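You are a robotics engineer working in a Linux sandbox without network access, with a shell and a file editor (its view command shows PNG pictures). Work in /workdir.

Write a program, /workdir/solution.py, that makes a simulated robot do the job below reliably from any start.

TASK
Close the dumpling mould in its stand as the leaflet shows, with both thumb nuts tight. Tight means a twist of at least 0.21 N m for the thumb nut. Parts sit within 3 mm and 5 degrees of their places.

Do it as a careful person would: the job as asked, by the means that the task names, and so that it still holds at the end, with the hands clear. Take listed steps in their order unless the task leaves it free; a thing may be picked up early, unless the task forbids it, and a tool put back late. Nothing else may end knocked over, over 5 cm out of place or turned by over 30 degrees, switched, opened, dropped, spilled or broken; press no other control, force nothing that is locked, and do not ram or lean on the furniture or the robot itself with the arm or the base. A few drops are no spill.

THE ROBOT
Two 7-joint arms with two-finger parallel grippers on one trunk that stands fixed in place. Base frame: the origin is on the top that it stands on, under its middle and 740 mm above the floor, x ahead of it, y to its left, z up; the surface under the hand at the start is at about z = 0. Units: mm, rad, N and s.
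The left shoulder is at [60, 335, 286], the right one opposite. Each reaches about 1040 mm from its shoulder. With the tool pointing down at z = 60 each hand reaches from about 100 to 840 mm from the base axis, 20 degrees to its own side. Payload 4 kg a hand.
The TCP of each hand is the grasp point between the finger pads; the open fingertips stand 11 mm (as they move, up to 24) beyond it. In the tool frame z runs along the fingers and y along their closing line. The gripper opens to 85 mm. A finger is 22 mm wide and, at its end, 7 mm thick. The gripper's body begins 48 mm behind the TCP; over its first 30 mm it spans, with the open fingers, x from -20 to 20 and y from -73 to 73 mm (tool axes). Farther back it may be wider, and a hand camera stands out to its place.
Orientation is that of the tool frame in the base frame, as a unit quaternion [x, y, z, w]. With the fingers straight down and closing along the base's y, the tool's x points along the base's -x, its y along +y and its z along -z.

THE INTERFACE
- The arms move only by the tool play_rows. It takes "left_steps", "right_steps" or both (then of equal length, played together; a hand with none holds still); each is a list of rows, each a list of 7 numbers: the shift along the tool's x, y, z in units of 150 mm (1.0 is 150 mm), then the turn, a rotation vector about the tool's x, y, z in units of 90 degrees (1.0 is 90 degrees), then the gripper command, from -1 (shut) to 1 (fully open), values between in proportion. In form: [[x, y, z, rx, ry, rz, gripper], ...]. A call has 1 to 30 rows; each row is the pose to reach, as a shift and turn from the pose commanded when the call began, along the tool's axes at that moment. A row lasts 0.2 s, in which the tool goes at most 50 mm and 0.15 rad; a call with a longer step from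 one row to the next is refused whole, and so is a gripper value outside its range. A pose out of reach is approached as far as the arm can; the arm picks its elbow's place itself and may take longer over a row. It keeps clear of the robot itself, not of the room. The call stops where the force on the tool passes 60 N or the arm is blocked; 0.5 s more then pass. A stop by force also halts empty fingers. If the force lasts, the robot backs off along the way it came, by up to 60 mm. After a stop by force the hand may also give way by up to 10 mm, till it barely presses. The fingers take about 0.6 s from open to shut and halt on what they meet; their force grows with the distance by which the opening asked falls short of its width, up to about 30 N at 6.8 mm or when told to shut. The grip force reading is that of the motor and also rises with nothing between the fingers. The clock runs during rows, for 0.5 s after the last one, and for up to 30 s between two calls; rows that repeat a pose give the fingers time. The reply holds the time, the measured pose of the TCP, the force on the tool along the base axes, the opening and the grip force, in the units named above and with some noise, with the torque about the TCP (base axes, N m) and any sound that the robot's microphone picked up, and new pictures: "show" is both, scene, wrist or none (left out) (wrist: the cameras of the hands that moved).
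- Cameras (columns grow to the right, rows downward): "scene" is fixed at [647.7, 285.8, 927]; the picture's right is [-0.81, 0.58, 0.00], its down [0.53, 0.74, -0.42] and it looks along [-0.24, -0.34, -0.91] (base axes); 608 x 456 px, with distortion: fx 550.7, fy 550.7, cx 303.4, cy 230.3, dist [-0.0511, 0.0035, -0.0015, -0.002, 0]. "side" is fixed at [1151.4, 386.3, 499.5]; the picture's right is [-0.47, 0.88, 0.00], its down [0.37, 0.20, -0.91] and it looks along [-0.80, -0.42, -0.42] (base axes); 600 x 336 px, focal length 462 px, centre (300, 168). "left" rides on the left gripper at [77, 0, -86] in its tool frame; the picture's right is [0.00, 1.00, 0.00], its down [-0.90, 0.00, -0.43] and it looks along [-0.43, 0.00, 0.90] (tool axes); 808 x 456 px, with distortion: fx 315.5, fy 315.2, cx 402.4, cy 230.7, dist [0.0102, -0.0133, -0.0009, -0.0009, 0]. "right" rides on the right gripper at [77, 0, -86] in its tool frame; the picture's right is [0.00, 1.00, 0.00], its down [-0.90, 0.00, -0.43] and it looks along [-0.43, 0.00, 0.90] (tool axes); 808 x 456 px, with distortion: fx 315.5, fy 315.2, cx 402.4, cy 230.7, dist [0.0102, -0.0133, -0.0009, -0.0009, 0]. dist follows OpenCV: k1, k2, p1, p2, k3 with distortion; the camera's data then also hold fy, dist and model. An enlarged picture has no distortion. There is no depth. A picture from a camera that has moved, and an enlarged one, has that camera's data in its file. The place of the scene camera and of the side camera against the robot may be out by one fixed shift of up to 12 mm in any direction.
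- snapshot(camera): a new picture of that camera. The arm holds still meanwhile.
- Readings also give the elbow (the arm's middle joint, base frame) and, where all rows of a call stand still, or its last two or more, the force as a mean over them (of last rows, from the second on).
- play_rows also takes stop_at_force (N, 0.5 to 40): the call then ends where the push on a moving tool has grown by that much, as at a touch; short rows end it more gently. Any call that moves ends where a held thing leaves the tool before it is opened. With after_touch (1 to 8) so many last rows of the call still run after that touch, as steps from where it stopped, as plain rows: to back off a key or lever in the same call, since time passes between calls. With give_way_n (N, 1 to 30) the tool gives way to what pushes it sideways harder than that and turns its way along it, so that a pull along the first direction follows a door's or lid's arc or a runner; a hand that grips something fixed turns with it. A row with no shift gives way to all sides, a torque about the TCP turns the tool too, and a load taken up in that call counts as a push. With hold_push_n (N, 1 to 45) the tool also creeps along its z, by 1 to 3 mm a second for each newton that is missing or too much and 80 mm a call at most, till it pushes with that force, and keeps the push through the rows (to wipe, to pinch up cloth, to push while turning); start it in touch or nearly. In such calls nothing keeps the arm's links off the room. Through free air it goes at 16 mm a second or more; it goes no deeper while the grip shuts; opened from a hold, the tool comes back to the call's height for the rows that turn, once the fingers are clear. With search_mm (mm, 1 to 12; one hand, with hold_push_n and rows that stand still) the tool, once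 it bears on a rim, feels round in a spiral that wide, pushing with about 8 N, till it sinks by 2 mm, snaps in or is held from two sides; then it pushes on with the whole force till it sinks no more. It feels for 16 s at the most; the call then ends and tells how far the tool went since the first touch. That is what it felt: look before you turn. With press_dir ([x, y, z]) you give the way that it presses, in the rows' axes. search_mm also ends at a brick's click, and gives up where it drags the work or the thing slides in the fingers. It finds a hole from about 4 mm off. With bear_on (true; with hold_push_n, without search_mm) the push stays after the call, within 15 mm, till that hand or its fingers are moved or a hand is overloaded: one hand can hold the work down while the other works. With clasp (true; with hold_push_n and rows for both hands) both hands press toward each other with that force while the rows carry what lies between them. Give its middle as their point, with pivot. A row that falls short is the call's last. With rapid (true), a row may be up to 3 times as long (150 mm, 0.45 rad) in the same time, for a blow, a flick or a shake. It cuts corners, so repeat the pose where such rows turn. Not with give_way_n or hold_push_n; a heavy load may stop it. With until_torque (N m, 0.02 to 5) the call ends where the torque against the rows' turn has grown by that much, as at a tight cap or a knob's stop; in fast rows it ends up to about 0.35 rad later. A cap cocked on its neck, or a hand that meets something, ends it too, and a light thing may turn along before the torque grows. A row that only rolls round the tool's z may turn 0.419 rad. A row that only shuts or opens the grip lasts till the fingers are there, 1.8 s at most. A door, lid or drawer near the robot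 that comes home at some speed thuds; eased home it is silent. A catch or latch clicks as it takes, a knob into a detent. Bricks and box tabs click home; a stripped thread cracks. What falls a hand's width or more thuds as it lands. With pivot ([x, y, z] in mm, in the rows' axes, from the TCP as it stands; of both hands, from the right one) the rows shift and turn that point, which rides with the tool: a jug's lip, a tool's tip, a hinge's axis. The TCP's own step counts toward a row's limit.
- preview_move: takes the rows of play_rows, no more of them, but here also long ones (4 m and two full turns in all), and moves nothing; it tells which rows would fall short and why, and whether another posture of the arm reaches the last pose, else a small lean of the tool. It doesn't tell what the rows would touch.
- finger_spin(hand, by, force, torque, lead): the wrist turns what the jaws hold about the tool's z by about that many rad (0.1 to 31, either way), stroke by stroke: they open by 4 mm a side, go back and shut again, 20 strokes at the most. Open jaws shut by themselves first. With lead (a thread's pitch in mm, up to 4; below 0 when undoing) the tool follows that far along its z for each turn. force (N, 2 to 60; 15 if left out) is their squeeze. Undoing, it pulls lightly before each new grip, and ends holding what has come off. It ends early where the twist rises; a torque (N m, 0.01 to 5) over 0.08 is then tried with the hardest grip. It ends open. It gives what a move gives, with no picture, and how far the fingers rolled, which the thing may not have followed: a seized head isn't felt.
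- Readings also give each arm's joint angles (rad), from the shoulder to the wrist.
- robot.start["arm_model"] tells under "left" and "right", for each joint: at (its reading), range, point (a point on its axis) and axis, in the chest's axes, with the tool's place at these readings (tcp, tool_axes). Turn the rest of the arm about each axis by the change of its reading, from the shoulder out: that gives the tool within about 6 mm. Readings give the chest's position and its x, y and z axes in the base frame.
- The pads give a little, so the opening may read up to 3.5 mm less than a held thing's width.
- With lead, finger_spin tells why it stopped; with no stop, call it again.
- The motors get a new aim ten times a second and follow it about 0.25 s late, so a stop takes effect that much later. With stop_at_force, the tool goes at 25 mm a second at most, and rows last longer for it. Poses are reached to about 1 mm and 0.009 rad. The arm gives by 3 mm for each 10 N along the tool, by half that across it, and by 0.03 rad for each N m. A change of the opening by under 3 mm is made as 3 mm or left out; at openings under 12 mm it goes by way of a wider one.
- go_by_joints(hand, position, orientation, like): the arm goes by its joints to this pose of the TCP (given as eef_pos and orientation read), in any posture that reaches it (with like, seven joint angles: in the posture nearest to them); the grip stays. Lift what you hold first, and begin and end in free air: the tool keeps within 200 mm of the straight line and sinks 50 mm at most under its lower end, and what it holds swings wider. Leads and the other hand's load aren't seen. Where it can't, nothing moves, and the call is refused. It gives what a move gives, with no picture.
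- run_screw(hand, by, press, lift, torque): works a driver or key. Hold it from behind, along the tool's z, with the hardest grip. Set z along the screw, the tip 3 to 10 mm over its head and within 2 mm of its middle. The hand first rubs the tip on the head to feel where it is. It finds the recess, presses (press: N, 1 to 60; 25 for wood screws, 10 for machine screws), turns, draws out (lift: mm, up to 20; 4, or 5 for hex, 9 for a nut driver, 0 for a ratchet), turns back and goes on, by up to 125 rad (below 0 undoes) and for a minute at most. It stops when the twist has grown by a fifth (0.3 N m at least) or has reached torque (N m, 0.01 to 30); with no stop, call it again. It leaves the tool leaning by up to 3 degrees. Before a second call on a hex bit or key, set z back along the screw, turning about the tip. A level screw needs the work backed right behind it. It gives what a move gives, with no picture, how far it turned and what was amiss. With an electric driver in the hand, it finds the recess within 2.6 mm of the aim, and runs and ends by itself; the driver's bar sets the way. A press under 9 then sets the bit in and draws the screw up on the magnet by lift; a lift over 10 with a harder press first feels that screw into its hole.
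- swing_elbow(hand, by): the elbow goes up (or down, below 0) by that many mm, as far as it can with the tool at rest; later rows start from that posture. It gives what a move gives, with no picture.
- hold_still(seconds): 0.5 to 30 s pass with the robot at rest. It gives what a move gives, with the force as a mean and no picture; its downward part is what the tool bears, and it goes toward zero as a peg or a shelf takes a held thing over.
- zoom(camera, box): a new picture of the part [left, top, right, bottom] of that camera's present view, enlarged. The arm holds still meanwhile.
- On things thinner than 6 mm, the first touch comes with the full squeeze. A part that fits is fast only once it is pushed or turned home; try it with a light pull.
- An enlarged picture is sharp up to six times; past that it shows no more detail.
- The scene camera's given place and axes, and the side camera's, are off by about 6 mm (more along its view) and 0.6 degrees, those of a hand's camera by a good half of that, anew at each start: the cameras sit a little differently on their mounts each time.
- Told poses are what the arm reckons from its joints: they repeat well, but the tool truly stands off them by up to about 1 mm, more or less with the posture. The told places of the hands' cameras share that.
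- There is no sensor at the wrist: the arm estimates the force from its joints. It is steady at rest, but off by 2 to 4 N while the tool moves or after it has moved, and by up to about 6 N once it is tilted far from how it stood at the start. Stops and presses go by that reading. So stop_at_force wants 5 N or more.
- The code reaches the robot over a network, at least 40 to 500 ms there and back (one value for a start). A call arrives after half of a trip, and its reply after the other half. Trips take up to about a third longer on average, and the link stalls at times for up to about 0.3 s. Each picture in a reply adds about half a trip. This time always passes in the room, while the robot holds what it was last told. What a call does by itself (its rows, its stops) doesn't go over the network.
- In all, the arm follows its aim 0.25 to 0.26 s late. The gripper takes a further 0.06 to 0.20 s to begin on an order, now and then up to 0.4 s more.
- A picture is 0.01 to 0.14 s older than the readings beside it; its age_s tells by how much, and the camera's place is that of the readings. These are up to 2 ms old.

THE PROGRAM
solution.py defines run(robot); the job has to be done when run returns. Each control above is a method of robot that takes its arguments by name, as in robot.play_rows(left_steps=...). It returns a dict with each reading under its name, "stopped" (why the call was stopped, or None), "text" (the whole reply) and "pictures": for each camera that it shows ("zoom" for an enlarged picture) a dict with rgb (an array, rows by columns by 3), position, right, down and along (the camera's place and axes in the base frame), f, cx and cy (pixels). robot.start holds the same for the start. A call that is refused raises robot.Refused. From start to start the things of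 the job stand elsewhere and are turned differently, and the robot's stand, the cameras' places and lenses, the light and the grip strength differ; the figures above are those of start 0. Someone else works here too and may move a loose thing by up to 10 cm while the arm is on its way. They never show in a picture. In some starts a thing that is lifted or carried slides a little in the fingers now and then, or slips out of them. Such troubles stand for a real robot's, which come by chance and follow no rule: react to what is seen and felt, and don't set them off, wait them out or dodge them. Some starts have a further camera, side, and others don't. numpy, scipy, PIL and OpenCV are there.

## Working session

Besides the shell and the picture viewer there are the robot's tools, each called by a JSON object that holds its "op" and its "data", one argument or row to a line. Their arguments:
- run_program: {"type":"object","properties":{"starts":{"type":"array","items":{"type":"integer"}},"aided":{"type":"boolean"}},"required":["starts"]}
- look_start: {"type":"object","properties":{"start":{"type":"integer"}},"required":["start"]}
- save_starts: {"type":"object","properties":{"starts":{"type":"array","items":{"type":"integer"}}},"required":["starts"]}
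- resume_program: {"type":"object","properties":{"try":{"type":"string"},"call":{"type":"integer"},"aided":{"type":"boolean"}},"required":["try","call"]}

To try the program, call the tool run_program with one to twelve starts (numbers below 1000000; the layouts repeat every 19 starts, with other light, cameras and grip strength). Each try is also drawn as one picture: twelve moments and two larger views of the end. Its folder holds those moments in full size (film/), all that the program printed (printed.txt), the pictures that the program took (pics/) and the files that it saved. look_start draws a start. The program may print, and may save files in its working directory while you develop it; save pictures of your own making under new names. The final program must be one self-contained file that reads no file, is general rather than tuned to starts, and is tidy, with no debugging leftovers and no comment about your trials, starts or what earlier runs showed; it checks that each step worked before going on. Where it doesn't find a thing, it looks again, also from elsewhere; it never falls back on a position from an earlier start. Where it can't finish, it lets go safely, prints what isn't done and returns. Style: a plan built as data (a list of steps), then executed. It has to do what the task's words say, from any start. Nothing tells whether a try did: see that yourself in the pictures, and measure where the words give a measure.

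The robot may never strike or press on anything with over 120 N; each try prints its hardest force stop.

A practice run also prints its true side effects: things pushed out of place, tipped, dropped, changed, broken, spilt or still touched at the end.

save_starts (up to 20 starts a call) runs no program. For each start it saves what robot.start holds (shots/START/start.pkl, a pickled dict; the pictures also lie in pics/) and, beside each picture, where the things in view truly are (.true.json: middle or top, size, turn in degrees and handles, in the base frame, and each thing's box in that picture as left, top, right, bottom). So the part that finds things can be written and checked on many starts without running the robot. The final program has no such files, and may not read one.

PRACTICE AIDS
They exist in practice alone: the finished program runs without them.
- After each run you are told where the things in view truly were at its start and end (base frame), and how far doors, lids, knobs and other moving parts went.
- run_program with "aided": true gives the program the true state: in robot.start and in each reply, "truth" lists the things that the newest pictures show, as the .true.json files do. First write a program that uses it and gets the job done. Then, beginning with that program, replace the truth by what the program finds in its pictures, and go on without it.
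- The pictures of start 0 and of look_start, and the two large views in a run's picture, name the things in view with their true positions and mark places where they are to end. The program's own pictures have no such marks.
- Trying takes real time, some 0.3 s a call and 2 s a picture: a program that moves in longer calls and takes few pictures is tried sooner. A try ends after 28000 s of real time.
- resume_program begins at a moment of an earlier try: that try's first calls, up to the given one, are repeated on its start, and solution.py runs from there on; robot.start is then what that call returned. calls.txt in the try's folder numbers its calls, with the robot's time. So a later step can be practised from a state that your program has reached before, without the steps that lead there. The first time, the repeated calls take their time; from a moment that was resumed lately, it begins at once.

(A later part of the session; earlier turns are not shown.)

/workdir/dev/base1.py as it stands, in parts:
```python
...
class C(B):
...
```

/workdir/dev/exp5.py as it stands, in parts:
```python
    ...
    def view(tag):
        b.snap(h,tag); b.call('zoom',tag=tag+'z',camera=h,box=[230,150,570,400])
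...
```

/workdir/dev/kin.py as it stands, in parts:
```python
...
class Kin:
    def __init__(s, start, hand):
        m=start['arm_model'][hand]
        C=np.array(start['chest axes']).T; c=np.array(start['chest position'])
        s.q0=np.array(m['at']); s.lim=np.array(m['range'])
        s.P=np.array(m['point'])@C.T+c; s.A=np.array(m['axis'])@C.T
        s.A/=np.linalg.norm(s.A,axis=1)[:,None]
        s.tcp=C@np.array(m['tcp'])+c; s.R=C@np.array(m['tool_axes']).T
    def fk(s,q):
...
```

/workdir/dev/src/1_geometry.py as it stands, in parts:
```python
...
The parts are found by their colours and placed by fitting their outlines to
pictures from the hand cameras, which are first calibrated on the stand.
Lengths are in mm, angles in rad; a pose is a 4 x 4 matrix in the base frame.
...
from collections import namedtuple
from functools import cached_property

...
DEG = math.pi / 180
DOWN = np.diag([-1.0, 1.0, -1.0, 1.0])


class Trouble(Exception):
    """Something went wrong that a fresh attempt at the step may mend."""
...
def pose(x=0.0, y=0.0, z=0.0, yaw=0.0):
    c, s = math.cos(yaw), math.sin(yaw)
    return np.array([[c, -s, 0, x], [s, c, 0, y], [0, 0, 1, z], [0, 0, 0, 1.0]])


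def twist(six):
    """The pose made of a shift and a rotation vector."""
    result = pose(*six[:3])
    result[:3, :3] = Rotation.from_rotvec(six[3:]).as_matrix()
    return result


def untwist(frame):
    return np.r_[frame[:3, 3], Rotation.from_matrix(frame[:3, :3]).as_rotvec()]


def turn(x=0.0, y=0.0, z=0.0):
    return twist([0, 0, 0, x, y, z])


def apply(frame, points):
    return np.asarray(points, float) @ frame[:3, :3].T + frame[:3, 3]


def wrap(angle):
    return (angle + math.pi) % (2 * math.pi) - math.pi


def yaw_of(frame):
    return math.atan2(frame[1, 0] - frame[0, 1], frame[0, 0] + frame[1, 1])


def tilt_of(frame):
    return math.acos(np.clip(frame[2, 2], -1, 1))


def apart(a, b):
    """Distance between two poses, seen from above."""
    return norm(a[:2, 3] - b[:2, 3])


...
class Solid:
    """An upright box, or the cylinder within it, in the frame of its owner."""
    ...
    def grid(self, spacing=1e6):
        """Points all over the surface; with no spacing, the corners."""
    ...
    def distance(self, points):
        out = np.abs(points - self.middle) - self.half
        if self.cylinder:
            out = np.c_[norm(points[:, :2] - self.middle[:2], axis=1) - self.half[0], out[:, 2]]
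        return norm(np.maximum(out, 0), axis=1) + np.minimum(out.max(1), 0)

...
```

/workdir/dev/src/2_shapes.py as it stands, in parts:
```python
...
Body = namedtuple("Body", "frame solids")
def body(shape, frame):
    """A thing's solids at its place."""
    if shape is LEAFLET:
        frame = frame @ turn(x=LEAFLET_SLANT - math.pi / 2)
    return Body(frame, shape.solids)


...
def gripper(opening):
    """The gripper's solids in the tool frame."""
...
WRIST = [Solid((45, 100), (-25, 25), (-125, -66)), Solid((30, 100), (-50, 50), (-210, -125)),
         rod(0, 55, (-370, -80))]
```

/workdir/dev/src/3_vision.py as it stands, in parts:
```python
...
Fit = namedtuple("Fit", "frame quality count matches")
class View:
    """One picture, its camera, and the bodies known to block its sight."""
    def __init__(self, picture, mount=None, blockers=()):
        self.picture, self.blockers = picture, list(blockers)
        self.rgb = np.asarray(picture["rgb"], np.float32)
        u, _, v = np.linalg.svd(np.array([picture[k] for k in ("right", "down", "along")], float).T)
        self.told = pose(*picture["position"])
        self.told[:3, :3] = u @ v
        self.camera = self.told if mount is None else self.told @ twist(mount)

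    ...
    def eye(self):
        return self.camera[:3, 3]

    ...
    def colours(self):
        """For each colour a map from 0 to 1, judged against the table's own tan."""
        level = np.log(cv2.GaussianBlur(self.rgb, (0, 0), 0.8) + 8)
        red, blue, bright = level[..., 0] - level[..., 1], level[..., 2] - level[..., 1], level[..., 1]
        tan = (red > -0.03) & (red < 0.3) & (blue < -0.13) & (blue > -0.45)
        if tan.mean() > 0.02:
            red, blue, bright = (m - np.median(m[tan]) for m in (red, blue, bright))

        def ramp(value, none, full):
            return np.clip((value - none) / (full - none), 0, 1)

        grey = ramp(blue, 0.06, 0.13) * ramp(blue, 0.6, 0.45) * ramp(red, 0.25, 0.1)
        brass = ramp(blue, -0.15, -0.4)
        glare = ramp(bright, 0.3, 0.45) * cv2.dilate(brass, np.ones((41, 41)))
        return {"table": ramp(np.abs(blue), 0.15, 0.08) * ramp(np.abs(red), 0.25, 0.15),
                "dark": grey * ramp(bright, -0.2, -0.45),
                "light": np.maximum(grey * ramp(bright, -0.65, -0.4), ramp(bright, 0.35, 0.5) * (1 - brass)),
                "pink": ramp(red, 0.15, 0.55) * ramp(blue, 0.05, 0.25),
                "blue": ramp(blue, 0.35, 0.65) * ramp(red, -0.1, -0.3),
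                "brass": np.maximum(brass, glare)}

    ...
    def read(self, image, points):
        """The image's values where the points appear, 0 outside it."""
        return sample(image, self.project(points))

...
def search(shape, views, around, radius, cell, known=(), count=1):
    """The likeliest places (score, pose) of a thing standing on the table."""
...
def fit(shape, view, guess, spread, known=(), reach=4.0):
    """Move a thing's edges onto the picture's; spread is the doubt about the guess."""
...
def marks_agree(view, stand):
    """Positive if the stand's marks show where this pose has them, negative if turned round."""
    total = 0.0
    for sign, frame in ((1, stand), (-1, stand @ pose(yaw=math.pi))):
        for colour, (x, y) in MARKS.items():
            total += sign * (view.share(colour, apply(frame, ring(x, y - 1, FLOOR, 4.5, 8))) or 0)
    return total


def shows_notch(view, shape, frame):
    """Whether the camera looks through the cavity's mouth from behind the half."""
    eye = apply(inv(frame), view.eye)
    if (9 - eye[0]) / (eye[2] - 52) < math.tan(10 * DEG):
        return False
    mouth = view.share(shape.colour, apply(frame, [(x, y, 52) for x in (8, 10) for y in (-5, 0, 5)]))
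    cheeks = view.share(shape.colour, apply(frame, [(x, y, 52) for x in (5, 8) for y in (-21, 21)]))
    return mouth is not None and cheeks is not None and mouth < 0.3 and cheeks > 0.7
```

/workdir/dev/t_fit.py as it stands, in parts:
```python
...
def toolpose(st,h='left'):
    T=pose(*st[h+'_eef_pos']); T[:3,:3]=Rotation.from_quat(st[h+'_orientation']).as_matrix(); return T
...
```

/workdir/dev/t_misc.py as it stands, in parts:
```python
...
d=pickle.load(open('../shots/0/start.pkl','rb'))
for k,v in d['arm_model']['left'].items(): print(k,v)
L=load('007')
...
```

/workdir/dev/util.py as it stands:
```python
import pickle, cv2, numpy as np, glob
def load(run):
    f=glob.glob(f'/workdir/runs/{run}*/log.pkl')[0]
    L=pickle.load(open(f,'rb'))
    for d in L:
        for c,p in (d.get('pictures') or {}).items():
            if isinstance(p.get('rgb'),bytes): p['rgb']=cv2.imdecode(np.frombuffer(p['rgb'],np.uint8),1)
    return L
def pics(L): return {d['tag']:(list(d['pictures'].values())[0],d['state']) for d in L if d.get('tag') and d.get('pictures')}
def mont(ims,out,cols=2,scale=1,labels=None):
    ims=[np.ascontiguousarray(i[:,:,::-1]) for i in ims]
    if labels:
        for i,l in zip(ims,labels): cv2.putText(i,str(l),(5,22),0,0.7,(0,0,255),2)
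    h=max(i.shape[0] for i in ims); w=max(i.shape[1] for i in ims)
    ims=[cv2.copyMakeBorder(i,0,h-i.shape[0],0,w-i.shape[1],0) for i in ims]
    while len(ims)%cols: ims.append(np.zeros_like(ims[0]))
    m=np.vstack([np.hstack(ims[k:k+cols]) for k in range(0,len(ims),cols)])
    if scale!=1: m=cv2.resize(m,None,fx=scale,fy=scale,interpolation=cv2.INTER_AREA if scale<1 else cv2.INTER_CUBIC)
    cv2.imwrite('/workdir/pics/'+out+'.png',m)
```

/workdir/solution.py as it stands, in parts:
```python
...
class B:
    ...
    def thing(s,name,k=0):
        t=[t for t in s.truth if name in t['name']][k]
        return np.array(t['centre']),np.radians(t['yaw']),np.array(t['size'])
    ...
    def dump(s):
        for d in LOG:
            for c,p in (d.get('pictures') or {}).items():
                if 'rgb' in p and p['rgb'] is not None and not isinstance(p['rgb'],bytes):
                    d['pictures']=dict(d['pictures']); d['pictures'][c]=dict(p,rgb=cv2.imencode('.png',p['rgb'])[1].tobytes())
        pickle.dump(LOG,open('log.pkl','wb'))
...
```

```bash
cd /workdir/dev; python3 - <<'EOF'
import re
p='src/3_vision.py'; s=open(p).read()
i=s.index('def shows_notch')
s=s[:i]+'''def facing(view, shape, frame):
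    """A half's pose turned the right way round, or None if this view can't tell.

    Only from behind does the camera look through the mouth of the cavity.
    """
    if apply(inv(frame), view.eye)[0] > 0:
        frame = frame @ HALF_TURN
    x, y, z = apply(inv(frame), view.eye) - (9, 0, 52)
    mouth = view.share(shape.colour, apply(frame, [(i, j, 52) for i in (8, 10) for j in (-5, 0, 5)]))
    cheeks = view.share(shape.colour, apply(frame, [(i, j, 52) for i in (-2, 4) for j in (-17.5, 17.5)]))
    if -x < max(0.27 * z, 0.8 * abs(y)) or mouth is None or cheeks is None or cheeks < 0.55:
        return None
    if mouth < 0.3 * cheeks:
        return frame
    return frame @ HALF_TURN if mouth > 0.7 * cheeks else None
'''
s=s.replace("stand @ pose(yaw=math.pi)","stand @ HALF_TURN")
s=s.replace('"blue": ramp(blue, 0.35, 0.65) * ramp(red, -0.1, -0.3)','"blue": ramp(blue, 0.35, 0.6) * ramp(red, -0.1, -0.27)')
open(p,'w').write(s)
p='src/1_geometry.py'; s=open(p).read()
s=s.replace("DOWN = np.diag([-1.0, 1.0, -1.0, 1.0])\n","DOWN = np.diag([-1.0, 1.0, -1.0, 1.0])\nHALF_TURN = np.diag([-1.0, -1.0, 1.0, 1.0])\n")
open(p,'w').write(s)
EOF
cat > src/4_arms.py <<'EOF'
# ---------------------------------------------------------------- the arms

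ROW_UNITS = np.array([150.0] * 3 + [math.pi / 2] * 3)
CRUISE = 145.0

Load = namedtuple("Load", "shape hold width")


def heading(tool):
    return yaw_of(tool @ DOWN)


def raised(tool, height=CRUISE):
    return pose(z=max(0.0, height - tool[2, 3])) @ tool


def blend(a, b, step=40.0, spin=None):
    """Tool poses a row apart from a to b, turning by spin about the vertical."""
    if spin is None:
        spin = wrap(heading(b) - heading(a))
    shift, lean = b[:3, 3] - a[:3, 3], untwist(inv(pose(yaw=spin) @ a) @ b)[3:]
    count = math.ceil(max(1, norm(shift) / step, (abs(spin) + norm(lean)) / 0.14))
    poses = []
    for share in np.arange(1, count + 1) / count:
        poses.append(pose(yaw=share * spin) @ a @ turn(*(share * lean)))
        poses[-1][:3, 3] = a[:3, 3] + share * shift
    return poses


class Chain:
    """An arm's joints, to tell beforehand how it would stand at a pose."""

    def __init__(self, start, hand):
        model, chest = start["arm_model"][hand], pose(*start["chest position"])
        chest[:3, :3] = np.array(start["chest axes"]).T
        self.home, self.limits = np.array(model["at"]), np.array(model["range"])
        self.points, self.axes = apply(chest, model["point"]), np.array(model["axis"]) @ chest[:3, :3].T
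        self.axes /= norm(self.axes, axis=1)[:, None]
        tool = pose(*model["tcp"])
        tool[:3, :3] = np.array(model["tool_axes"]).T
        self.tool, self.shoulder = chest @ tool, self.points[1]

    def forward(self, joints):
        """The tool's pose, and each joint's place and axis."""
        turns = Rotation.from_rotvec(self.axes * (joints - self.home)[:, None]).as_matrix()
        frame, points, axes = np.eye(4), [], []
        for point, axis, rotation in zip(self.points, self.axes, turns):
            points.append(frame[:3, :3] @ point + frame[:3, 3])
            axes.append(frame[:3, :3] @ axis)
            step = pose(*(point - rotation @ point))
            step[:3, :3] = rotation
            frame = frame @ step
        return frame @ self.tool, np.array(points), np.array(axes)

    def solve(self, joints, target):
        """Joint angles near the given ones, the last one unlimited; None if out of reach."""
        low, high = self.limits[:6].T + np.array([[0.05, 0.05, 0.05, 0.33, 0.05, 0.05], [-0.05] * 6])
        joints = joints.copy()
        for _ in range(60):
            tool, points, axes = self.forward(joints)
            error = np.r_[target[:3, 3] - tool[:3, 3], 300 * untwist(target @ inv(tool))[3:]]
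            if norm(error) < 0.5:
                return joints
            slopes = np.vstack([np.cross(axes, tool[:3, 3] - points).T, 300 * axes.T]) * (1, 1, 0.4, 1, 1, 1, 3)
            error *= min(1, 120 / norm(error))
            joints += slopes.T @ np.linalg.solve(slopes @ slopes.T + 100 * np.eye(6), error) * (1, 1, 0.4, 1, 1, 1, 3)
            joints[:6] = np.clip(joints[:6], low, high)
        return None

    def limbs(self, joints):
        """Points along the upper arm and the forearm."""
        shoulder, elbow, wrist = self.forward(joints)[1][[1, 3, 5]]
        return np.vstack([np.linspace(shoulder, elbow, 10), np.linspace(elbow, wrist, 10)])


class Arm:
    """One arm with its gripper and its camera."""

    def __init__(self, robot, hand):
        self.robot, self.hand, self.chain = robot, hand, Chain(robot.start, hand)
        self.note(robot.start)
        self.aim, self.opening, self.mount, self.load = self.tool, self.gap, None, None

    def note(self, reply):
        self.tool = pose(*reply[f"{self.hand}_eef_pos"])
        self.tool[:3, :3] = Rotation.from_quat(reply[f"{self.hand}_orientation"]).as_matrix()
        self.joints = np.array(reply[f"{self.hand}_joint angles"])
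        self.gap = reply[f"{self.hand}_finger_gap"]
        return reply["stopped"] if "stopped" in reply else None

    def play(self, poses, **guards):
        """Pass through poses that are a row apart; returns why it stopped, if it did."""
        command = min(1.0, self.opening / 42.5 - 1)
        for first in range(0, len(poses), 21):
            batch = poses[first:first + 21]
            rows = [[*(untwist(inv(self.aim) @ frame) / ROW_UNITS).tolist(), command] for frame in batch]
            stopped = self.note(self.robot.play_rows(**{f"{self.hand}_steps": rows + rows[-1:]}, **guards))
            self.aim = self.tool if stopped else batch[-1]
            if self.load and self.gap < self.load.width - 6:
                name, self.load = self.load.shape.name, None
                raise Trouble(f"the {name} slipped out of the fingers")
            if stopped:
                return stopped
        return None

    def follow(self, poses):
        """Move through free air, and keep the reckoned aim in step with the readings."""
        stopped = self.play(poses)
        if stopped:
            raise Trouble(f"the {self.hand} arm was stopped: {stopped}")
        error = untwist(inv(self.aim) @ self.tool)
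        shift, angle = norm(error[:3]), norm(error[3:])
        self.aim = self.aim @ twist(error * np.repeat([1 if shift > 1.6 else 0.35, 1 if angle > 0.015 else 0.35], 3))
        if shift > 12 or angle > 0.12:
            raise Trouble(f"the {self.hand} arm fell short of its goal")
        return shift

    def glide(self, target, step=40.0):
        """Go straight to a pose in free air."""
        for _ in range(3):
            if self.follow(blend(self.aim, target, step)) < 1.0:
                break

    def feel(self, target, step=2.0):
        """Creep to a pose; False if something is in the way."""
        stopped = self.play(blend(self.aim, target, step), stop_at_force=9)
        return not stopped and norm(self.tool[:3, 3] - target[:3, 3]) < 3.0

    def grip(self, opening):
        self.opening = opening
        rows = [[0.0] * 6 + [min(1.0, opening / 42.5 - 1)]]
        self.note(self.robot.play_rows(**{f"{self.hand}_steps": rows}))

    def look(self):
        picture = self.robot.snapshot(camera=self.hand)["pictures"][self.hand]
        return View(picture, self.mount, [Body(self.tool, gripper(self.gap))])

    def strain(self, tool):
        """How near the wrist's stop the arm would stand at a pose; None if out of reach."""
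        joints = self.chain.solve(self.joints, raised(tool))
        if joints is not None:
            joints = self.chain.solve(joints, tool)
        return None if joints is None else max(0.0, abs(wrap(joints[6])) - 2.3)


@lru_cache(maxsize=None)
def hand_points(opening):
    return np.vstack([solid.grid(7) for solid in gripper(opening)] + [solid.grid(16) for solid in WRIST])


def clearance(points, bodies):
    """The least distance from the points to the bodies."""
    least = math.inf
    for frame, solids in bodies:
        local = apply(inv(frame), points)
        least = min(least, *(solid.distance(local).min() for solid in solids))
    return least


def room(tool, opening, bodies, load=None):
    """The least distance from a hand, and what it holds, to the bodies."""
    points = [hand_points(round(opening))]
    if load:
        points += [apply(load.hold, solid.grid(7)) for solid in load.shape.solids]
    return clearance(apply(tool, np.vstack(points)), bodies)


def routes(start, goal, spin):
    """Ways between two poses by the cruising height, the shortest first."""
    a, b = raised(start), raised(goal)
    yield blend(start, a) + blend(a, b, spin=spin) + blend(b, goal)
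    vias = list(itertools.product((280, 400, 520), (-300, -150, 0, 150, 300), (CRUISE, 250, 380)))
    vias += [(*a[:2, 3], b[2, 3]), (*b[:2, 3], a[2, 3]), (*a[:2, 3], 380), (*b[:2, 3], 380)]
    for via in sorted(vias, key=lambda via: norm(via - a[:3, 3]) + norm(via - b[:3, 3])):
        before, after = (pose(*(via - end[:3, 3])) @ end for end in (a, b))
        yield (blend(start, a) + blend(a, before) + blend(before, after, spin=spin)
               + blend(after, b) + blend(b, goal))


def plan_route(arm, goal, bodies):
    """Poses that take the arm to the goal clear of the bodies, or None."""
    def stances(poses):
        joints, found = arm.joints, []
        for tool in poses[2::3] + poses[-1:]:
            joints = arm.chain.solve(joints, tool)
            if joints is None or clearance(arm.chain.limbs(joints), bodies) < 62:
                return None
            found.append(joints)
        return found

    def clear(poses):
        level = [tool for tool in poses if apart(tool, arm.aim) > 1 or tool[2, 3] > CRUISE - 1]
        return all(room(tool, opening, bodies, arm.load) > min(5, leeway) for tool in level)

    opening = arm.gap if arm.load else arm.opening
    leeway = min(room(tool, opening, bodies, arm.load) for tool in (raised(arm.aim), goal)) - 1
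    spin = wrap(heading(goal) - heading(arm.aim))
    for number, poses in enumerate(routes(arm.aim, goal, spin)):
        found = clear(poses) and stances(poses)
        if found and abs(found[-1][6]) > math.pi:
            unwound = spin + math.copysign(2 * math.pi, found[-1][6])
            poses = next(itertools.islice(routes(arm.aim, goal, unwound), number, None))
            found = clear(poses) and stances(poses)
        if found:
            return [tool for tool, last in zip(poses, [arm.aim] + poses) if norm(tool - last) > 1e-6] or [goal]
    return None


EOF
sed -i 's/from functools import cached_property/from functools import cached_property, lru_cache/' src/1_geometry.py
cat > t_ik.py <<'EOF'
from t_fit import *
exec(open('src/4_arms.py').read())
import pickle
d=pickle.load(open('../shots/16/start.pkl','rb')); C=Chain(d,'left')
L=load('007'); last=None
for e in L:
    st=e['state']; T=toolpose(st); q=np.array(st['left_joint angles'])
    if last is None: last=(T,q)
    if norm(T[:3,3]-last[0][:3,3])>100:
        t0=time.time(); s=C.solve(last[1],T); print(T[:3,3],q,None if s is None else s-q,'%.3f'%(time.time()-t0)); last=(T,q)
for r in range(200,800,20):
    print(r,[None if (s:=C.solve(C.home,pose(60+r*.8,335-r*.6,z)@DOWN)) is None else round(s[3],2) for z in (30,145,380)])
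EOF
python3 t_ik.py
```

```text
[407.9 225.2 160.3] [-0.15  0.39 -0.57  1.99  0.28  0.84  2.44] [-0.02  0.01 -0.03 -0.    0.02  0.   -0.02] 0.003
[407.8 225.3  55.1] [-0.01  0.59 -0.41  2.11  0.46  0.53  2.27] [-0.09  0.03 -0.13 -0.    0.13  0.04 -0.13] 0.002
[407.8 225.4 160.3] [-0.15  0.39 -0.57  1.99  0.27  0.84  2.46] [ 0.08 -0.02  0.12  0.   -0.06 -0.01  0.07] 0.002
[428.2  33.  159.8] [ 0.31  0.61 -0.57  1.62  0.38  1.02  2.13] [-0.01  0.   -0.02  0.    0.02  0.   -0.01] 0.002
[428.1  33.4  55.5] [ 0.04  1.08 -1.17  1.72  1.1   1.14  2.95] [ 0.28 -0.29  0.6   0.01 -0.54 -0.36  0.4 ] 0.003
[425.6  43.7 159.6] [ 0.13  0.69 -0.88  1.65  0.59  1.08  1.46] [-0.12  0.16 -0.32 -0.    0.25  0.16 -0.2 ] 0.002
[ 406.6 -125.2  160.5] [ 0.77  0.76 -0.28  1.24  0.21  1.17 -0.6 ] [-0.24  0.13 -0.56 -0.01  0.45  0.12 -0.29] 0.003
[ 407.2 -126.4   55.5] [ 0.79  0.9  -0.25  1.33  0.24  0.94 -0.63] [-0.02  0.   -0.03  0.    0.03  0.   -0.02] 0.001
[ 406.7 -125.7  160.3] [ 0.78  0.76 -0.27  1.24  0.2   1.16 -0.59] [ 0.01 -0.    0.02  0.   -0.01 -0.    0.01] 0.001
[423.3  57.5 159.9] [ 0.28  0.56 -0.55  1.69  0.34  0.98  0.41] [ 0.18 -0.05  0.28  0.01 -0.18 -0.03  0.16] 0.002
[423.5  56.1  54.5] [ 0.34  0.74 -0.46  1.79  0.46  0.72  0.32] [-0.04  0.02 -0.07 -0.    0.07  0.02 -0.06] 0.001
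[426.2  43.2 159.7] [ 0.3   0.59 -0.55  1.65  0.35  1.    0.4 ] [ 0.04 -0.02  0.07  0.   -0.04 -0.01  0.04] 0.002
[448.9 370.4 160.8] [-0.53  0.45 -0.58  1.9   0.31  0.89  1.3 ] [ 0.06 -0.02  0.08  0.   -0.05 -0.01  0.04] 0.002
[449.7 369.4  46.1] [-0.4   0.66 -0.42  2.02  0.49  0.56  1.14] [-0.08  0.03 -0.12 -0.    0.13  0.04 -0.12] 0.002
[450.2 370.3 160.6] [-0.54  0.45 -0.59  1.89  0.31  0.89  1.31] [ 0.08 -0.02  0.12  0.   -0.07 -0.02  0.07] 0.001
[426.7  43.4 159.9] [ 0.12  0.71 -0.91  1.64  0.61  1.11  1.74] [ 0.13 -0.09  0.25  0.   -0.19 -0.08  0.16] 0.002
[227.5  68.9 158.8] [ 0.24  0.38 -0.96  2.14  0.43  0.83  1.18] [-0.01  0.   -0.01  0.    0.01  0.   -0.01] 0.001
[227.2  68.3  57.5] [ 0.52  0.59 -0.65  2.27  0.76  0.52  0.87] [-0.15  0.1  -0.24 -0.    0.21  0.13 -0.21] 0.001
[227.3  68.5 159.9] [ 0.23  0.38 -0.97  2.13  0.42  0.83  1.18] [ 0.17 -0.07  0.24  0.   -0.14 -0.04  0.15] 0.001
[436.8  -7.6 160.8] [ 0.44  0.65 -0.48  1.51  0.33  1.06  0.37] [-0.2   0.12 -0.4  -0.01  0.3   0.11 -0.24] 0.002
[285.3  79.  159.9] [ 0.26  0.37 -0.74  2.06  0.34  0.83  1.45] [ 0.16 -0.05  0.22  0.   -0.12 -0.02  0.12] 0.002
[284.7  79.   58. ] [ 0.45  0.58 -0.53  2.18  0.59  0.52  1.22] [-0.11  0.05 -0.16 -0.    0.16  0.06 -0.16] 0.001
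[285.4  79.5 160.2] [ 0.24  0.38 -0.76  2.06  0.35  0.84  1.44] [ 0.12 -0.04  0.17  0.   -0.09 -0.02  0.1 ] 0.001
[416.2  94.6 159.3] [ 0.32  0.47 -0.37  1.8   0.21  0.9   0.59] [-0.22  0.08 -0.34 -0.01  0.22  0.05 -0.21] 0.002
200 [None, np.float64(2.46), np.float64(1.84)]
220 [None, np.float64(2.41), np.float64(1.81)]
240 [None, np.float64(2.36), np.float64(1.77)]
260 [np.float64(2.45), np.float64(2.31), np.float64(1.73)]
280 [np.float64(2.39), np.float64(2.26), np.float64(1.69)]
300 [np.float64(2.33), np.float64(2.2), np.float64(1.65)]
320 [np.float64(2.27), np.float64(2.14), np.float64(1.6)]
340 [np.float64(2.2), np.float64(2.08), np.float64(1.55)]
360 [np.float64(2.14), np.float64(2.03), np.float64(1.5)]
380 [np.float64(2.07), np.float64(1.96), np.float64(1.44)]
400 [np.float64(2.01), np.float64(1.9), np.float64(1.39)]
420 [np.float64(1.94), np.float64(1.84), np.float64(1.32)]
440 [np.float64(1.87), np.float64(1.77), np.float64(1.26)]
460 [np.float64(1.8), np.float64(1.7), np.float64(1.18)]
480 [np.float64(1.73), np.float64(1.63), np.float64(1.11)]
500 [np.float64(1.65), np.float64(1.56), np.float64(1.02)]
520 [np.float64(1.58), np.float64(1.48), np.float64(0.93)]
540 [np.float64(1.5), np.float64(1.4), np.float64(0.83)]
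560 [np.float64(1.41), np.float64(1.32), np.float64(0.71)]
580 [np.float64(1.33), np.float64(1.23), np.float64(0.58)]
600 [np.float64(1.23), np.float64(1.13), np.float64(0.39)]
620 [np.float64(1.14), np.float64(1.03), None]
640 [np.float64(1.03), np.float64(0.91), None]
660 [np.float64(0.91), np.float64(0.79), None]
680 [np.float64(0.78), np.float64(0.63), None]
700 [np.float64(0.62), np.float64(0.44), None]
720 [np.float64(0.41), None, None]
740 [None, None, None]
760 [None, None, None]
780 [None, None, None]
```

```bash
cd /workdir/dev; cat > src/5_cell.py <<'EOF'
# ---------------------------------------------------------------- the work cell

# seat: (x, z, yaw) in the stand's frame; path: the (x, z) stations that lead there.
Part = namedtuple("Part", "name shape seat path")
Grasp = namedtuple("Grasp", "tool width margin cost plumb")

TABLE = Body(np.eye(4), [Solid((-2000, 2000), (-2000, 2000), (-100, 0))])
WORK_AREA, WORK_RADIUS = (520, 40), 520
ON_TABLE = (6, 6, 0.3, 0.002, 0.002, 0.2)
NUDGES = [(0, 0), (0, 0), (0.7, 0), (0, 0.8), (0, -0.8), (-0.7, 0), (1.2, 0.6), (1.2, -0.6),
          (0, 1.5), (0, -1.5), (-1.2, 0.6), (-1.2, -0.6)]


def seat_of(part):
    x, z, yaw = part.seat
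    return pose(x, 0, z, yaw)


def turns_of(shape):
    """The turns about its own axis that leave a part as good as it was."""
    count = {PLATE.name: 2, NUT.name: 12}.get(shape.name, 1)
    return [pose(yaw=k * 2 * math.pi / count) for k in range(count)]


def grasps(shape):
    """The ways to hold an upright part, the best first."""
    yaws = np.arange(12) * 30 * DEG
    if shape is PLATE:
        holds = [(pose(0, 0, 33, yaw), 42, 0.8 * abs(math.cos(yaw)), True) for yaw in yaws]
    elif shape is NUT:
        holds = [(pose(0, 0, 30, yaw), 30, 0, True) for yaw in yaws]
    else:
        holds = [(pose(0, 0, 40, yaw), 52, 0, True) for yaw in yaws[::6]]
        holds += [(pose(0, y, 40, yaw), 27, 1.5, False) for y in (-14, 14) for yaw in yaws[3::6]]
    found = [Grasp(frame @ DOWN @ turn(y=lean * DEG), width, margin, cost + abs(lean) / 20 + (margin < 18),
                   square and lean == 0)
             for frame, width, cost, square in holds
             for lean in (0, 12, -12, 24, -24, 36, -36, 48, -48) for margin in (18, 9)]
    return sorted(found, key=lambda grasp: grasp.cost)


class Cell:
    """The two arms, and what is known about the things on the table."""

    def __init__(self, robot, parts):
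        self.robot, self.parts = robot, parts
        self.arms = [Arm(robot, hand) for hand in ("left", "right")]
        self.active = None
        self.leaflet = self.stand = None
        self.loose, self.seated, self.tight = [], [], []

    # ------------------------------------------------------------ what is where

    def fixtures(self):
        """The leaflet, the stand and what is in it."""
        bodies = [] if self.leaflet is None else [body(LEAFLET, self.leaflet)]
        if self.stand is not None:
            bodies.append(body(STAND, self.stand))
            bodies += [body(part.shape, self.stand @ seat_of(part)) for part in self.seated]
        return bodies

    def obstacles(self, but=None):
        return self.fixtures() + [body(shape, frame) for shape, frame in self.loose if frame is not but]

    def missing(self, shape):
        """How many things of this shape belong on the table just now."""
        held = [arm.load for arm in self.arms if arm.load]
        return (sum(part.shape is shape for part in self.parts)
                - sum(thing.shape is shape for thing in self.seated + held))

    def spot(self, shape, views, known):
        """Rough places of a shape, from pictures taken far off."""
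        count = 1 if shape is STAND else self.missing(shape)
        places = search(shape, views, WORK_AREA, WORK_RADIUS, 3 if shape is NUT else 5, known, count)
        return [frame for score, frame in places if score > (0.15 if shape.colour else 0.4)]

    def detect(self, shape, view, around, radius, known, count=1):
        """Exact places of a shape on the table, from a hand's picture."""
        found = []
        for score, guess in search(shape, [view], around, radius, 2.5, known, count + 1):
            if score > 0.3:
                doubt = np.add(ON_TABLE, (0, 0, 4, 0.006, 0.006, 0)) if view.mount is None else ON_TABLE
                result = fit(shape, view, guess, doubt, known, reach=5)
                if result.quality > 0.6 and result.count > 30:
                    found.append(result)
        return found[:count]

    def refresh(self, view, around):
        """Bring the loose parts that this picture shows up to date; returns them."""
        seen = []
        for shape in (PINK, BLUE, PLATE, NUT):
            count = self.missing(shape)
            for result in self.detect(shape, view, around, 220, self.fixtures(), count) if count else ():
                stale = [frame for kind, frame in self.loose if kind is shape]
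                if len(stale) >= count:
                    stale = [frame for frame in stale if not any(frame is new for _, new in seen)]
                    old = min(stale, key=lambda frame: apart(frame, result.frame))
                else:
                    old = next((frame for frame in stale if apart(frame, result.frame) < 28), None)
                self.forget(old)
                self.loose.append((shape, result.frame))
                seen.append(self.loose[-1])
        return seen

    def forget(self, place):
        self.loose = [(shape, frame) for shape, frame in self.loose if frame is not place]

    def survey(self):
        """With both arms out of the way, find everything afresh."""
        for arm in self.arms:
            self.park(arm)
        scene = View(self.robot.snapshot(camera="scene")["pictures"]["scene"])
        known = [body(LEAFLET, self.leaflet)]
        stands = self.spot(STAND, [scene], known)
        if stands and (self.stand is None or apart(stands[0], self.stand) > 35):
            self.stand = stands[0]
        self.loose = [(shape, frame) for shape in (PINK, BLUE, PLATE, NUT) if self.missing(shape)
                      for frame in self.spot(shape, [scene], self.fixtures())]

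    def find_leaflet(self):
        start = self.robot.start["pictures"]
        hands = [View(start[arm.hand], None, [Body(arm.tool, gripper(arm.gap))]) for arm in self.arms]
        score, rough = search(LEAFLET, [View(start["scene"]), *hands], (480, 0), WORK_RADIUS, 12)[0]
        self.leaflet = search(LEAFLET, hands, rough[:2, 3], 40, 4)[0][1]

    # ------------------------------------------------------------ getting about

    def travel(self, arm, goals, but=None):
        """Take the arm to the first of these poses to which there is a clear way."""
        if self.active not in (None, arm):
            self.park(self.active)
        bodies = self.obstacles(but)
        for goal in goals:
            if arm.strain(goal) is not None and room(goal, arm.opening or arm.gap, bodies, arm.load) > 3:
                route = plan_route(arm, goal, bodies)
                if route:
                    self.active = arm
                    if arm.follow(route) > 1.0:
                        arm.glide(goal)
                    return
        raise Trouble(f"the {arm.hand} arm has no clear way to its goal")

    def park(self, arm):
        home = (300, math.copysign(520, arm.chain.shoulder[1]), 380)
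        if norm(arm.tool[:3, 3] - home) > 20:
            self.active = None
            self.travel(arm, [pose(*home, heading(arm.aim) + k * 45 * DEG) @ DOWN for k in (0, 1, -1, 2, -2)])
        self.active = None

    def viewpoints(self, arm, place, yaws):
        """Tool poses from which the camera looks down on a place, the handiest first."""
        out = place[:3, 3] - arm.chain.shoulder
        axis = np.array([out[1], -out[0], 0]) / norm(out[:2])
        for lean in np.array([0, 12, 24, 36]) * DEG:
            for yaw in sorted(yaws, key=lambda yaw: abs(wrap(yaw - heading(arm.aim)))):
                yield pose(*place[:2, 3]) @ turn(*(lean * axis)) @ pose(z=CRUISE / math.cos(lean), yaw=yaw) @ DOWN

    def nearest_arm(self, *places):
        """The arm that reaches all the places best; the one at work if that will do."""
        def awkwardness(arm):
            spans = [norm(place[:2, 3] - arm.chain.shoulder[:2]) for place in places]
            return (sum(max(0, span - 680) + 5 * max(0, 275 - span) + 0.01 * span for span in spans)
                    + 10 * (arm is not self.active))
        return min(self.arms, key=awkwardness)

    # ------------------------------------------------------------ the stand

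    def sight_stand(self, view, known=()):
        """Bring the stand's pose up to date from a hand's picture."""
        known = [body(LEAFLET, self.leaflet), *known]
        contents = self.fixtures()[2:]
        doubt = np.add(ON_TABLE, (0, 0, 4, 0.006, 0.006, 0)) if view.mount is None else ON_TABLE
        result = fit(STAND, view, self.stand, doubt, known + contents)
        if result.quality < 0.7:
            score, guess = search(STAND, [view], self.stand[:2, 3], 160, 2.5, known)[0]
            if abs(wrap(yaw_of(guess) - yaw_of(self.stand))) > math.pi / 2:
                guess = guess @ HALF_TURN
            for _ in range(2):
                contents = [body(part.shape, guess @ seat_of(part)) for part in self.seated]
                result = fit(STAND, view, guess, doubt, known + contents, reach=6)
                if marks_agree(view, result.frame) > -0.5:
                    break
                guess = result.frame @ HALF_TURN
        elif marks_agree(view, result.frame) < -0.5:
            result = fit(STAND, view, result.frame @ HALF_TURN, doubt, known + contents)
        if result.quality < 0.6 or result.count < 50:
            raise Trouble("the stand is not where it was")
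        self.stand = pose(*result.frame[:2, 3], 0, yaw_of(result.frame))
        return result

    def calibrate(self, arm):
        """Learn how the arm's camera sits, from three views of the stand."""
        arm.opening, sightings = 85, []
        way = math.copysign(1, arm.joints[6])
        yaw = heading(arm.aim)
        for _ in range(3):
            self.travel(arm, self.viewpoints(arm, self.stand, [yaw, yaw + 0.5, yaw - 0.5]))
            view = arm.look()
            sightings.append((view, self.sight_stand(view)))
            yaw = heading(arm.aim) + way * 80 * DEG
        mount, stand, misfit = calibrate(sightings)
        if misfit > 0.6:
            raise Trouble("the stand moved while the camera was being calibrated")
        arm.mount, self.stand = mount, stand

    # ------------------------------------------------------------ loose parts

    def inspect(self, shape, guess):
        """Look at a part's supposed place from above; its exact pose, or None."""
        arm = self.nearest_arm(guess, self.stand)
        if arm.mount is None:
            self.calibrate(arm)
        for _ in range(3):
            yaws = yaw_of(guess) + np.array([0, math.pi]) if shape.colour else heading(arm.aim) + np.arange(8) * 45 * DEG
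            self.travel(arm, self.viewpoints(arm, guess, yaws))
            view = arm.look()
            seen = [frame for kind, frame in self.refresh(view, guess[:2, 3]) if kind is shape]
            if not seen:
                return None
            frame = min(seen, key=lambda frame: apart(frame, guess))
            near, guess = apart(frame, guess) < 45, frame
            turned = facing(view, shape, frame) if shape.colour else frame
            if near and turned is not None:
                frame[:] = turned
                return frame
        return None

    def find(self, shape):
        """The exact pose of a loose part of this shape."""
        for again in (False, True):
            if again:
                self.survey()
            guesses = [frame for kind, frame in self.loose if kind is shape]
            for guess in sorted(guesses, key=lambda frame: apart(frame, self.stand)):
                frame = self.inspect(shape, guess)
                if frame is not None:
                    return frame
                self.forget(guess)
        raise Trouble(f"the {shape.name} can't be found")

    def pick_cost(self, arm, shape, frame, grasp):
        """What speaks against taking the part this way; None if it can't be done."""
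        tool, opening = frame @ grasp.tool, grasp.width + grasp.margin
        gap = min(room(tool @ pose(z=-back), opening, self.obstacles(frame)) for back in (0, 20, 40))
        if gap < 2.5 or room(tool, opening, [TABLE, body(shape, frame)]) < 1:
            return None
        strain = arm.strain(tool)
        return None if strain is None else grasp.cost + strain + max(0, 12 - gap) / 5 + 1.5 * (arm is not self.active)

    def seat_choice(self, arm, part, hold, width):
        """The best (cost, turn) for seating a part that is held like this; None if none."""
        choices = []
        for spin in turns_of(part.shape):
            tool = self.stand @ seat_of(part) @ spin @ inv(hold)
            gap = room(tool, width + 10, self.fixtures())
            strain = arm.strain(tool) if gap > 0.5 else None
            if strain is not None:
                choices.append((strain + max(0, 9 - gap) / 5, spin))
        return min(choices, key=lambda choice: choice[0], default=None)

    def choose_grasp(self, part, frame):
        """The best (arm, grasp, direct); unless direct, the part has to be moved first."""
        best, choice = math.inf, None
        for grasp in grasps(part.shape):
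            if grasp.cost >= best:
                break
            for arm in self.arms:
                cost = self.pick_cost(arm, part.shape, frame, grasp)
                if cost is None or cost >= best:
                    continue
                seat = grasp.plumb and self.seat_choice(arm, part, inv(grasp.tool), grasp.width)
                cost += seat[0] if seat else 6
                if cost < best:
                    best, choice = cost, (arm, grasp, bool(seat))
        if choice is None:
            raise Trouble(f"there is no way to take hold of the {part.name}")
        return choice

    def pick(self, arm, shape, frame, grasp):
        """Take a part up, making sure on the way that it is still there."""
        if arm.mount is None:
            self.calibrate(arm)
        arm.opening = grasp.width + grasp.margin
        self.travel(arm, [frame @ grasp.tool @ pose(z=-38)], but=frame)
        for back in (38, 0):
            if back == 0 and not arm.feel(frame @ grasp.tool, step=5):
                raise Trouble(f"the fingers met something beside the {shape.name}")
            result = fit(shape, arm.look(), frame, ON_TABLE, self.obstacles(frame))
            if result.quality < 0.5 or apart(result.frame, frame) > 4:
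                raise Trouble(f"the {shape.name} has moved")
            if back:
                frame[:] = result.frame
                arm.glide(frame @ grasp.tool @ pose(z=-back))
        arm.grip(0)
        if abs(arm.gap - grasp.width) > 3.5:
            raise Trouble(f"the fingers missed the {shape.name}")
        self.forget(frame)
        arm.load = Load(shape, inv(arm.tool) @ frame, grasp.width)
        arm.follow(blend(arm.aim, pose(z=25) @ arm.aim, 12))

    def sight_load(self, arm, view):
        """Bring up to date how the part lies in the fingers."""
        shape, hold, _ = arm.load
        axes = np.abs(hold[:3, :3].T)
        doubt = np.r_[axes @ (4, 2, 4), axes @ (0.01, 0.1, 0.03)]
        slips = itertools.product((0, -12, 12, -25, 25), (0, 5, 10, -5), (0, -6, 6))
        best = None
        for pitch, z, x in sorted(slips, key=lambda slip: norm(np.divide(slip, (2, 1, 1)))):
            guess = arm.tool @ pose(x, 0, z + 12) @ turn(y=pitch * DEG) @ pose(z=-12) @ hold
            result = fit(shape, view, guess, doubt, self.fixtures())
            if best is None or result.quality > best.quality:
                best = result
            if best.quality > 0.75:
                break
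        if best.quality < 0.5:
            raise Trouble(f"it is unclear how the {shape.name} lies in the fingers")
        arm.load = arm.load._replace(hold=inv(arm.tool) @ best.frame)
        return body(shape, best.frame)

    def let_go(self, arm):
        arm.load = None
        arm.grip(min(85, arm.gap + 10))
        arm.follow(blend(arm.aim, arm.aim @ pose(z=-40), 20))

    def free_places(self, arm):
        """Poses on the open table for the held part, where both arms can work on it."""
        shape, hold, width = arm.load
        now, bodies = arm.aim @ hold, self.obstacles()
        points = np.vstack([solid.grid(14) for solid in shape.solids])
        places = [pose(x, y, 0, yaw_of(now) + k * 45 * DEG)
                  for x in range(240, 570, 30) for y in range(-240, 250, 30) for k in range(8)]

        def cost(place):
            spans = [norm(place[:2, 3] - other.chain.shoulder[:2]) for other in self.arms]
            return (apart(place, now) + 60 * abs(wrap(yaw_of(place) - yaw_of(now)))
                    + sum(3 * max(0, span - 640) + 3 * max(0, 320 - span) for span in spans))

        for margin in (45, 20):
            for place in sorted(places, key=cost):
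                if (clearance(apply(place, points), bodies) > margin
                        and room(place @ inv(hold), width + 10, bodies) > 10
                        and arm.strain(place @ inv(hold)) is not None):
                    yield place

    def put_down(self, arm):
        """Stand the held part on a free place of the table."""
        self.travel(arm, (pose(z=30) @ place @ inv(arm.load.hold) for place in self.free_places(arm)))
        now = arm.aim @ arm.load.hold
        place = pose(*now[:2, 3], 0, yaw_of(now))
        self.sight_load(arm, arm.look())
        arm.glide(pose(z=8) @ place @ inv(arm.load.hold))
        arm.feel(pose(z=-1.5) @ place @ inv(arm.load.hold))
        self.loose.append((arm.load.shape, place))
        self.let_go(arm)

    def fetch(self, part):
        """Get the part into a hand that can seat it."""
        for _ in range(3):
            frame = self.find(part.shape)
            arm, grasp, direct = self.choose_grasp(part, frame)
            self.pick(arm, part.shape, frame, grasp)
            if direct:
                return arm
            self.put_down(arm)
        raise Trouble(f"the {part.name} can't be brought within reach")

    # ------------------------------------------------------------ assembling

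    def stations(self, arm, part, spin, nudge=(0, 0)):
        """The tool's poses along a part's way into its seat."""
        return [self.stand @ pose(x + nudge[0], nudge[1], z, part.seat[2]) @ spin @ inv(arm.load.hold)
                for x, z in part.path]

    def sight_both(self, arm):
        view = arm.look()
        self.sight_stand(view, [self.sight_load(arm, view)])

    def bring(self, arm, part):
        """Hover with the part over its seat; returns the turn with which it will go in."""
        for _ in range(3):
            choice = self.seat_choice(arm, part, arm.load.hold, arm.load.width)
            if choice is None:
                raise Trouble(f"the {part.name} can't be seated as it is held")
            hover = raised(self.stations(arm, part, choice[1])[0])
            if apart(hover, arm.aim) > 25 or abs(wrap(heading(hover) - heading(arm.aim))) > 0.5:
                self.travel(arm, [hover])
            else:
                arm.glide(hover)
            self.sight_both(arm)
            if apart(self.stations(arm, part, choice[1])[0], hover) < 4:
                return choice[1]
        raise Trouble(f"the {part.name} won't stay over its seat")

    def insert(self, arm, part, spin):
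        """Lead the part along its path, and try a little aside where it is blocked."""
        reached, last = 0, len(part.path) - 1
        for nudge in NUDGES:
            arm.glide(self.stations(arm, part, spin, nudge)[reached], step=15)
            self.sight_both(arm)
            stations = self.stations(arm, part, spin, nudge)
            arm.glide(stations[reached])
            while reached < last and arm.feel(stations[reached + 1]):
                reached += 1
            if reached == last:
                self.sight_load(arm, arm.look())
                if (arm.tool @ arm.load.hold)[2, 3] < part.path[-1][1] + 3.2:
                    return
                reached -= 1
        raise Trouble(f"the {part.name} won't go into its seat")

    def is_seated(self, view, part):
        """Whether the picture shows the part in its seat."""
        seat = self.stand @ seat_of(part)
        others = [body(other.shape, self.stand @ seat_of(other)) for other in self.seated if other is not part]
        result = fit(part.shape, view, seat, (1.5, 1.5, 3, 0.02, 0.02, 0.03), others + self.fixtures()[:2], reach=3)
        error = untwist(inv(seat) @ result.frame)
        return result.quality > 0.5 and norm(error[:3]) < 3 and norm(error[3:]) < 4 * DEG

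    def place(self, part):
        """Put a half or the plate into its seat."""
        arm = self.fetch(part)
        self.insert(arm, part, self.bring(arm, part))
        self.let_go(arm)
        self.seated.append(part)
        arm.glide(raised(arm.aim))
        view = arm.look()
        self.sight_stand(view)
        if not self.is_seated(view, part):
            self.seated.remove(part)
            raise Trouble(f"the {part.name} does not sit right")

    def recover(self):
        """After trouble: empty the hands safely and lift them."""
        for arm in self.arms:
            if arm.load:
                arm.follow(blend(arm.aim, raised(arm.aim), 15))
                self.put_down(arm)
            elif arm.tool[2, 3] < CRUISE - 5:
                arm.grip(max(arm.opening, min(85, arm.gap + 10)))
                arm.glide(raised(arm.aim), 20)


EOF
cat > src/6_plan.py <<'EOF'
# ---------------------------------------------------------------- the plan

PINK_HALF = Part("pink half", PINK, (-13.3, FLOOR, 0),
                 [(-11, RIM + 6), (-11, RIM - 5), (-11, FLOOR + 2), (-13.7, FLOOR + 2), (-13.7, FLOOR - 1)])
BLUE_HALF = Part("blue half", BLUE, (13, FLOOR, math.pi),
                 [(14.3, SHOULDER + 6), (14.3, SHOULDER - 7), (14.3, RIM + 6), (13, RIM + 3),
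                  (13, RIM - 5), (13, FLOOR - 1)])
FUNNEL_PLATE = Part("funnel plate", PLATE, (0, SHOULDER, 0),
                    [(0, STUD_TOP + 5), (0, STUD_TOP - 6), (0, SHOULDER - 1)])
NUTS = [Part(f"thumb nut by the {colour} half", NUT, (x, SHOULDER + PLATE_THICKNESS, 0),
             [(x, STUD_TOP + 5), (x, STUD_TOP - 4.2)])
        for colour, x in (("pink", -STUD_X), ("blue", STUD_X))]
EOF
cat > devlog.py <<'EOF'
# ---- development only
import pickle as _pk, time as _time
np.set_printoptions(suppress=True,precision=2,linewidth=200)
_LOG=[]
def _show(F): return np.r_[F[:3,3],yaw_of(F)/DEG,tilt_of(F)/DEG]
class _Spy:
    def __init__(s,r): s._r=r; s.start=r.start; s.Refused=r.Refused; s.state={k:v for k,v in r.start.items() if k not in('pictures','text','truth')}; s.n=0; s.t=0
    def __getattr__(s,name):
        f=getattr(s._r,name)
        def g(**kw):
            r=f(**kw); s.n+=1; s.t=r.get('t',s.t)
            if 'left_eef_pos' in r: s.state={k:v for k,v in r.items() if k not in('pictures','text','truth')}
            d={'call':name,'n':s.n,'kw':kw,'state':s.state,'stopped':r.get('stopped'),'truth':r.get('truth'),'text':r.get('text') if name!='play_rows' or r.get('stopped') or 'sound' in r.get('text','') else None}
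            if r.get('pictures'):
                d['tag']=s.n; d['pictures']={c:dict(p,rgb=cv2.imencode('.jpg',p['rgb'],[1,96])[1].tobytes()) for c,p in r['pictures'].items()}
            _LOG.append(d)
            if r.get('stopped'): print(f'      [{s.n}] STOPPED',r['stopped'][:150])
            for k in r:
                if 'sound' in k or 'heard' in k: print(f'      [{s.n}] {k}',r[k])
            return r
        return g
_SPY=[None]
def _fmt(x):
    if isinstance(x,Arm): return x.hand
    if isinstance(x,(Shape,Part)): return x.name
    if isinstance(x,Fit): return f'Fit({_show(x.frame)} q{x.quality:.2f} n{x.count})'
    if isinstance(x,Grasp): return f'Grasp({_show(x.tool@DOWN)} w{x.width} m{x.margin} c{x.cost:.1f})'
    if isinstance(x,Body): return f'Body({_show(x.frame)})'
    if isinstance(x,np.ndarray): return str(_show(x if x[2,2]>0 else x@DOWN)) if x.shape==(4,4) else str(x)
    if isinstance(x,(list,tuple)): return '('+', '.join(_fmt(v) for v in x)+')'
    if isinstance(x,(float,np.floating)): return f'{x:.2f}'
    if isinstance(x,(int,str,bool,np.bool_)) or x is None: return str(x)
    return '_'
def _trace(cls,name,after=None):
    f=getattr(cls,name,None)
    if f is None: return
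    def g(self,*a,**k):
        s=_SPY[0]; args=', '.join(_fmt(x) for x in a)
        try: r=f(self,*a,**k)
        except Trouble as e:
            print(f'  [{s.n} t{s.t:.0f}] {name}({args}) !! {e}'); raise
        print(f'  [{s.n} t{s.t:.0f}] {name}({args}) -> {_fmt(r)}', after(self,*a) if after else '')
        return r
    setattr(cls,name,g)
def _arm(c,arm,*a): return f'at {_show(arm.tool@DOWN)} q7 {arm.joints[6]:.2f} gap {arm.gap}'
_trace(Cell,'find_leaflet',lambda c:_fmt(c.leaflet))
_trace(Cell,'survey',lambda c:_fmt(c.stand)+_fmt(c.loose))
_trace(Cell,'travel',_arm)
_trace(Cell,'calibrate',lambda c,arm:f'{arm.mount[:3]} {arm.mount[3:]/DEG} {_fmt(c.stand)}')
for _n in('sight_stand','refresh','inspect','choose_grasp','put_down','is_seated','recover','place','insert','nut_height','stroke','tighten','audit','locate_fallen','screw_on'): _trace(Cell,_n)
_trace(Cell,'pick',_arm)
_trace(Cell,'sight_load',lambda c,arm,v:f'hold {untwist(arm.load.hold@DOWN)[:3]} {untwist(DOWN@arm.load.hold)[3:]/DEG}')
_trace(Arm,'feel',lambda arm,t,*a:f'err {arm.tool[:3,3]-t[:3,3]} F {_SPY[0].state[arm.hand+"_force"]}')
_run=run
def run(robot):
    _SPY[0]=_Spy(robot); t0=_time.process_time()
    try: _run(_SPY[0])
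    finally:
        print('cpu',round(_time.process_time()-t0),'calls',_SPY[0].n)
        _pk.dump(_LOG,open('log.pkl','wb'))
EOF
python3 - <<'EOF'
p='/workdir/dev/src/3_vision.py'; s=open(p).read()
s=s.replace("self.picture, self.blockers = picture, list(blockers)","self.picture, self.mount, self.blockers = picture, mount, list(blockers)")
open(p,'w').write(s)
EOF
cat > exp6.py <<'EOF'
def run(robot):
    cell=Cell(robot,[PINK_HALF,BLUE_HALF,FUNNEL_PLATE,*NUTS])
    cell.find_leaflet(); cell.survey()
    for part in cell.parts:
        for attempt in range(3):
            try:
                if part.shape is NUT:
                    arm=cell.fetch(part); cell.insert(arm,part,cell.bring(arm,part)); arm.look(); return
                cell.place(part); break
            except Trouble as e:
                print('TROUBLE',e); cell.recover()
        else: return
EOF
cat > build.sh <<'EOF'
#!/bin/bash
# build.sh [final | dev [extra files]]
cd /workdir/dev; mode=$1; shift
if [ "$mode" = final ]; then cat src/*.py > ../solution.py; else cat src/*.py "$@" devlog.py > ../solution.py; fi
python3 -m py_compile ../solution.py && wc -l ../solution.py; python3 -m pyflakes ../solution.py 2>/dev/null
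EOF
chmod +x build.sh; ./build.sh dev exp6.py
```

```text
1239 ../solution.py
```

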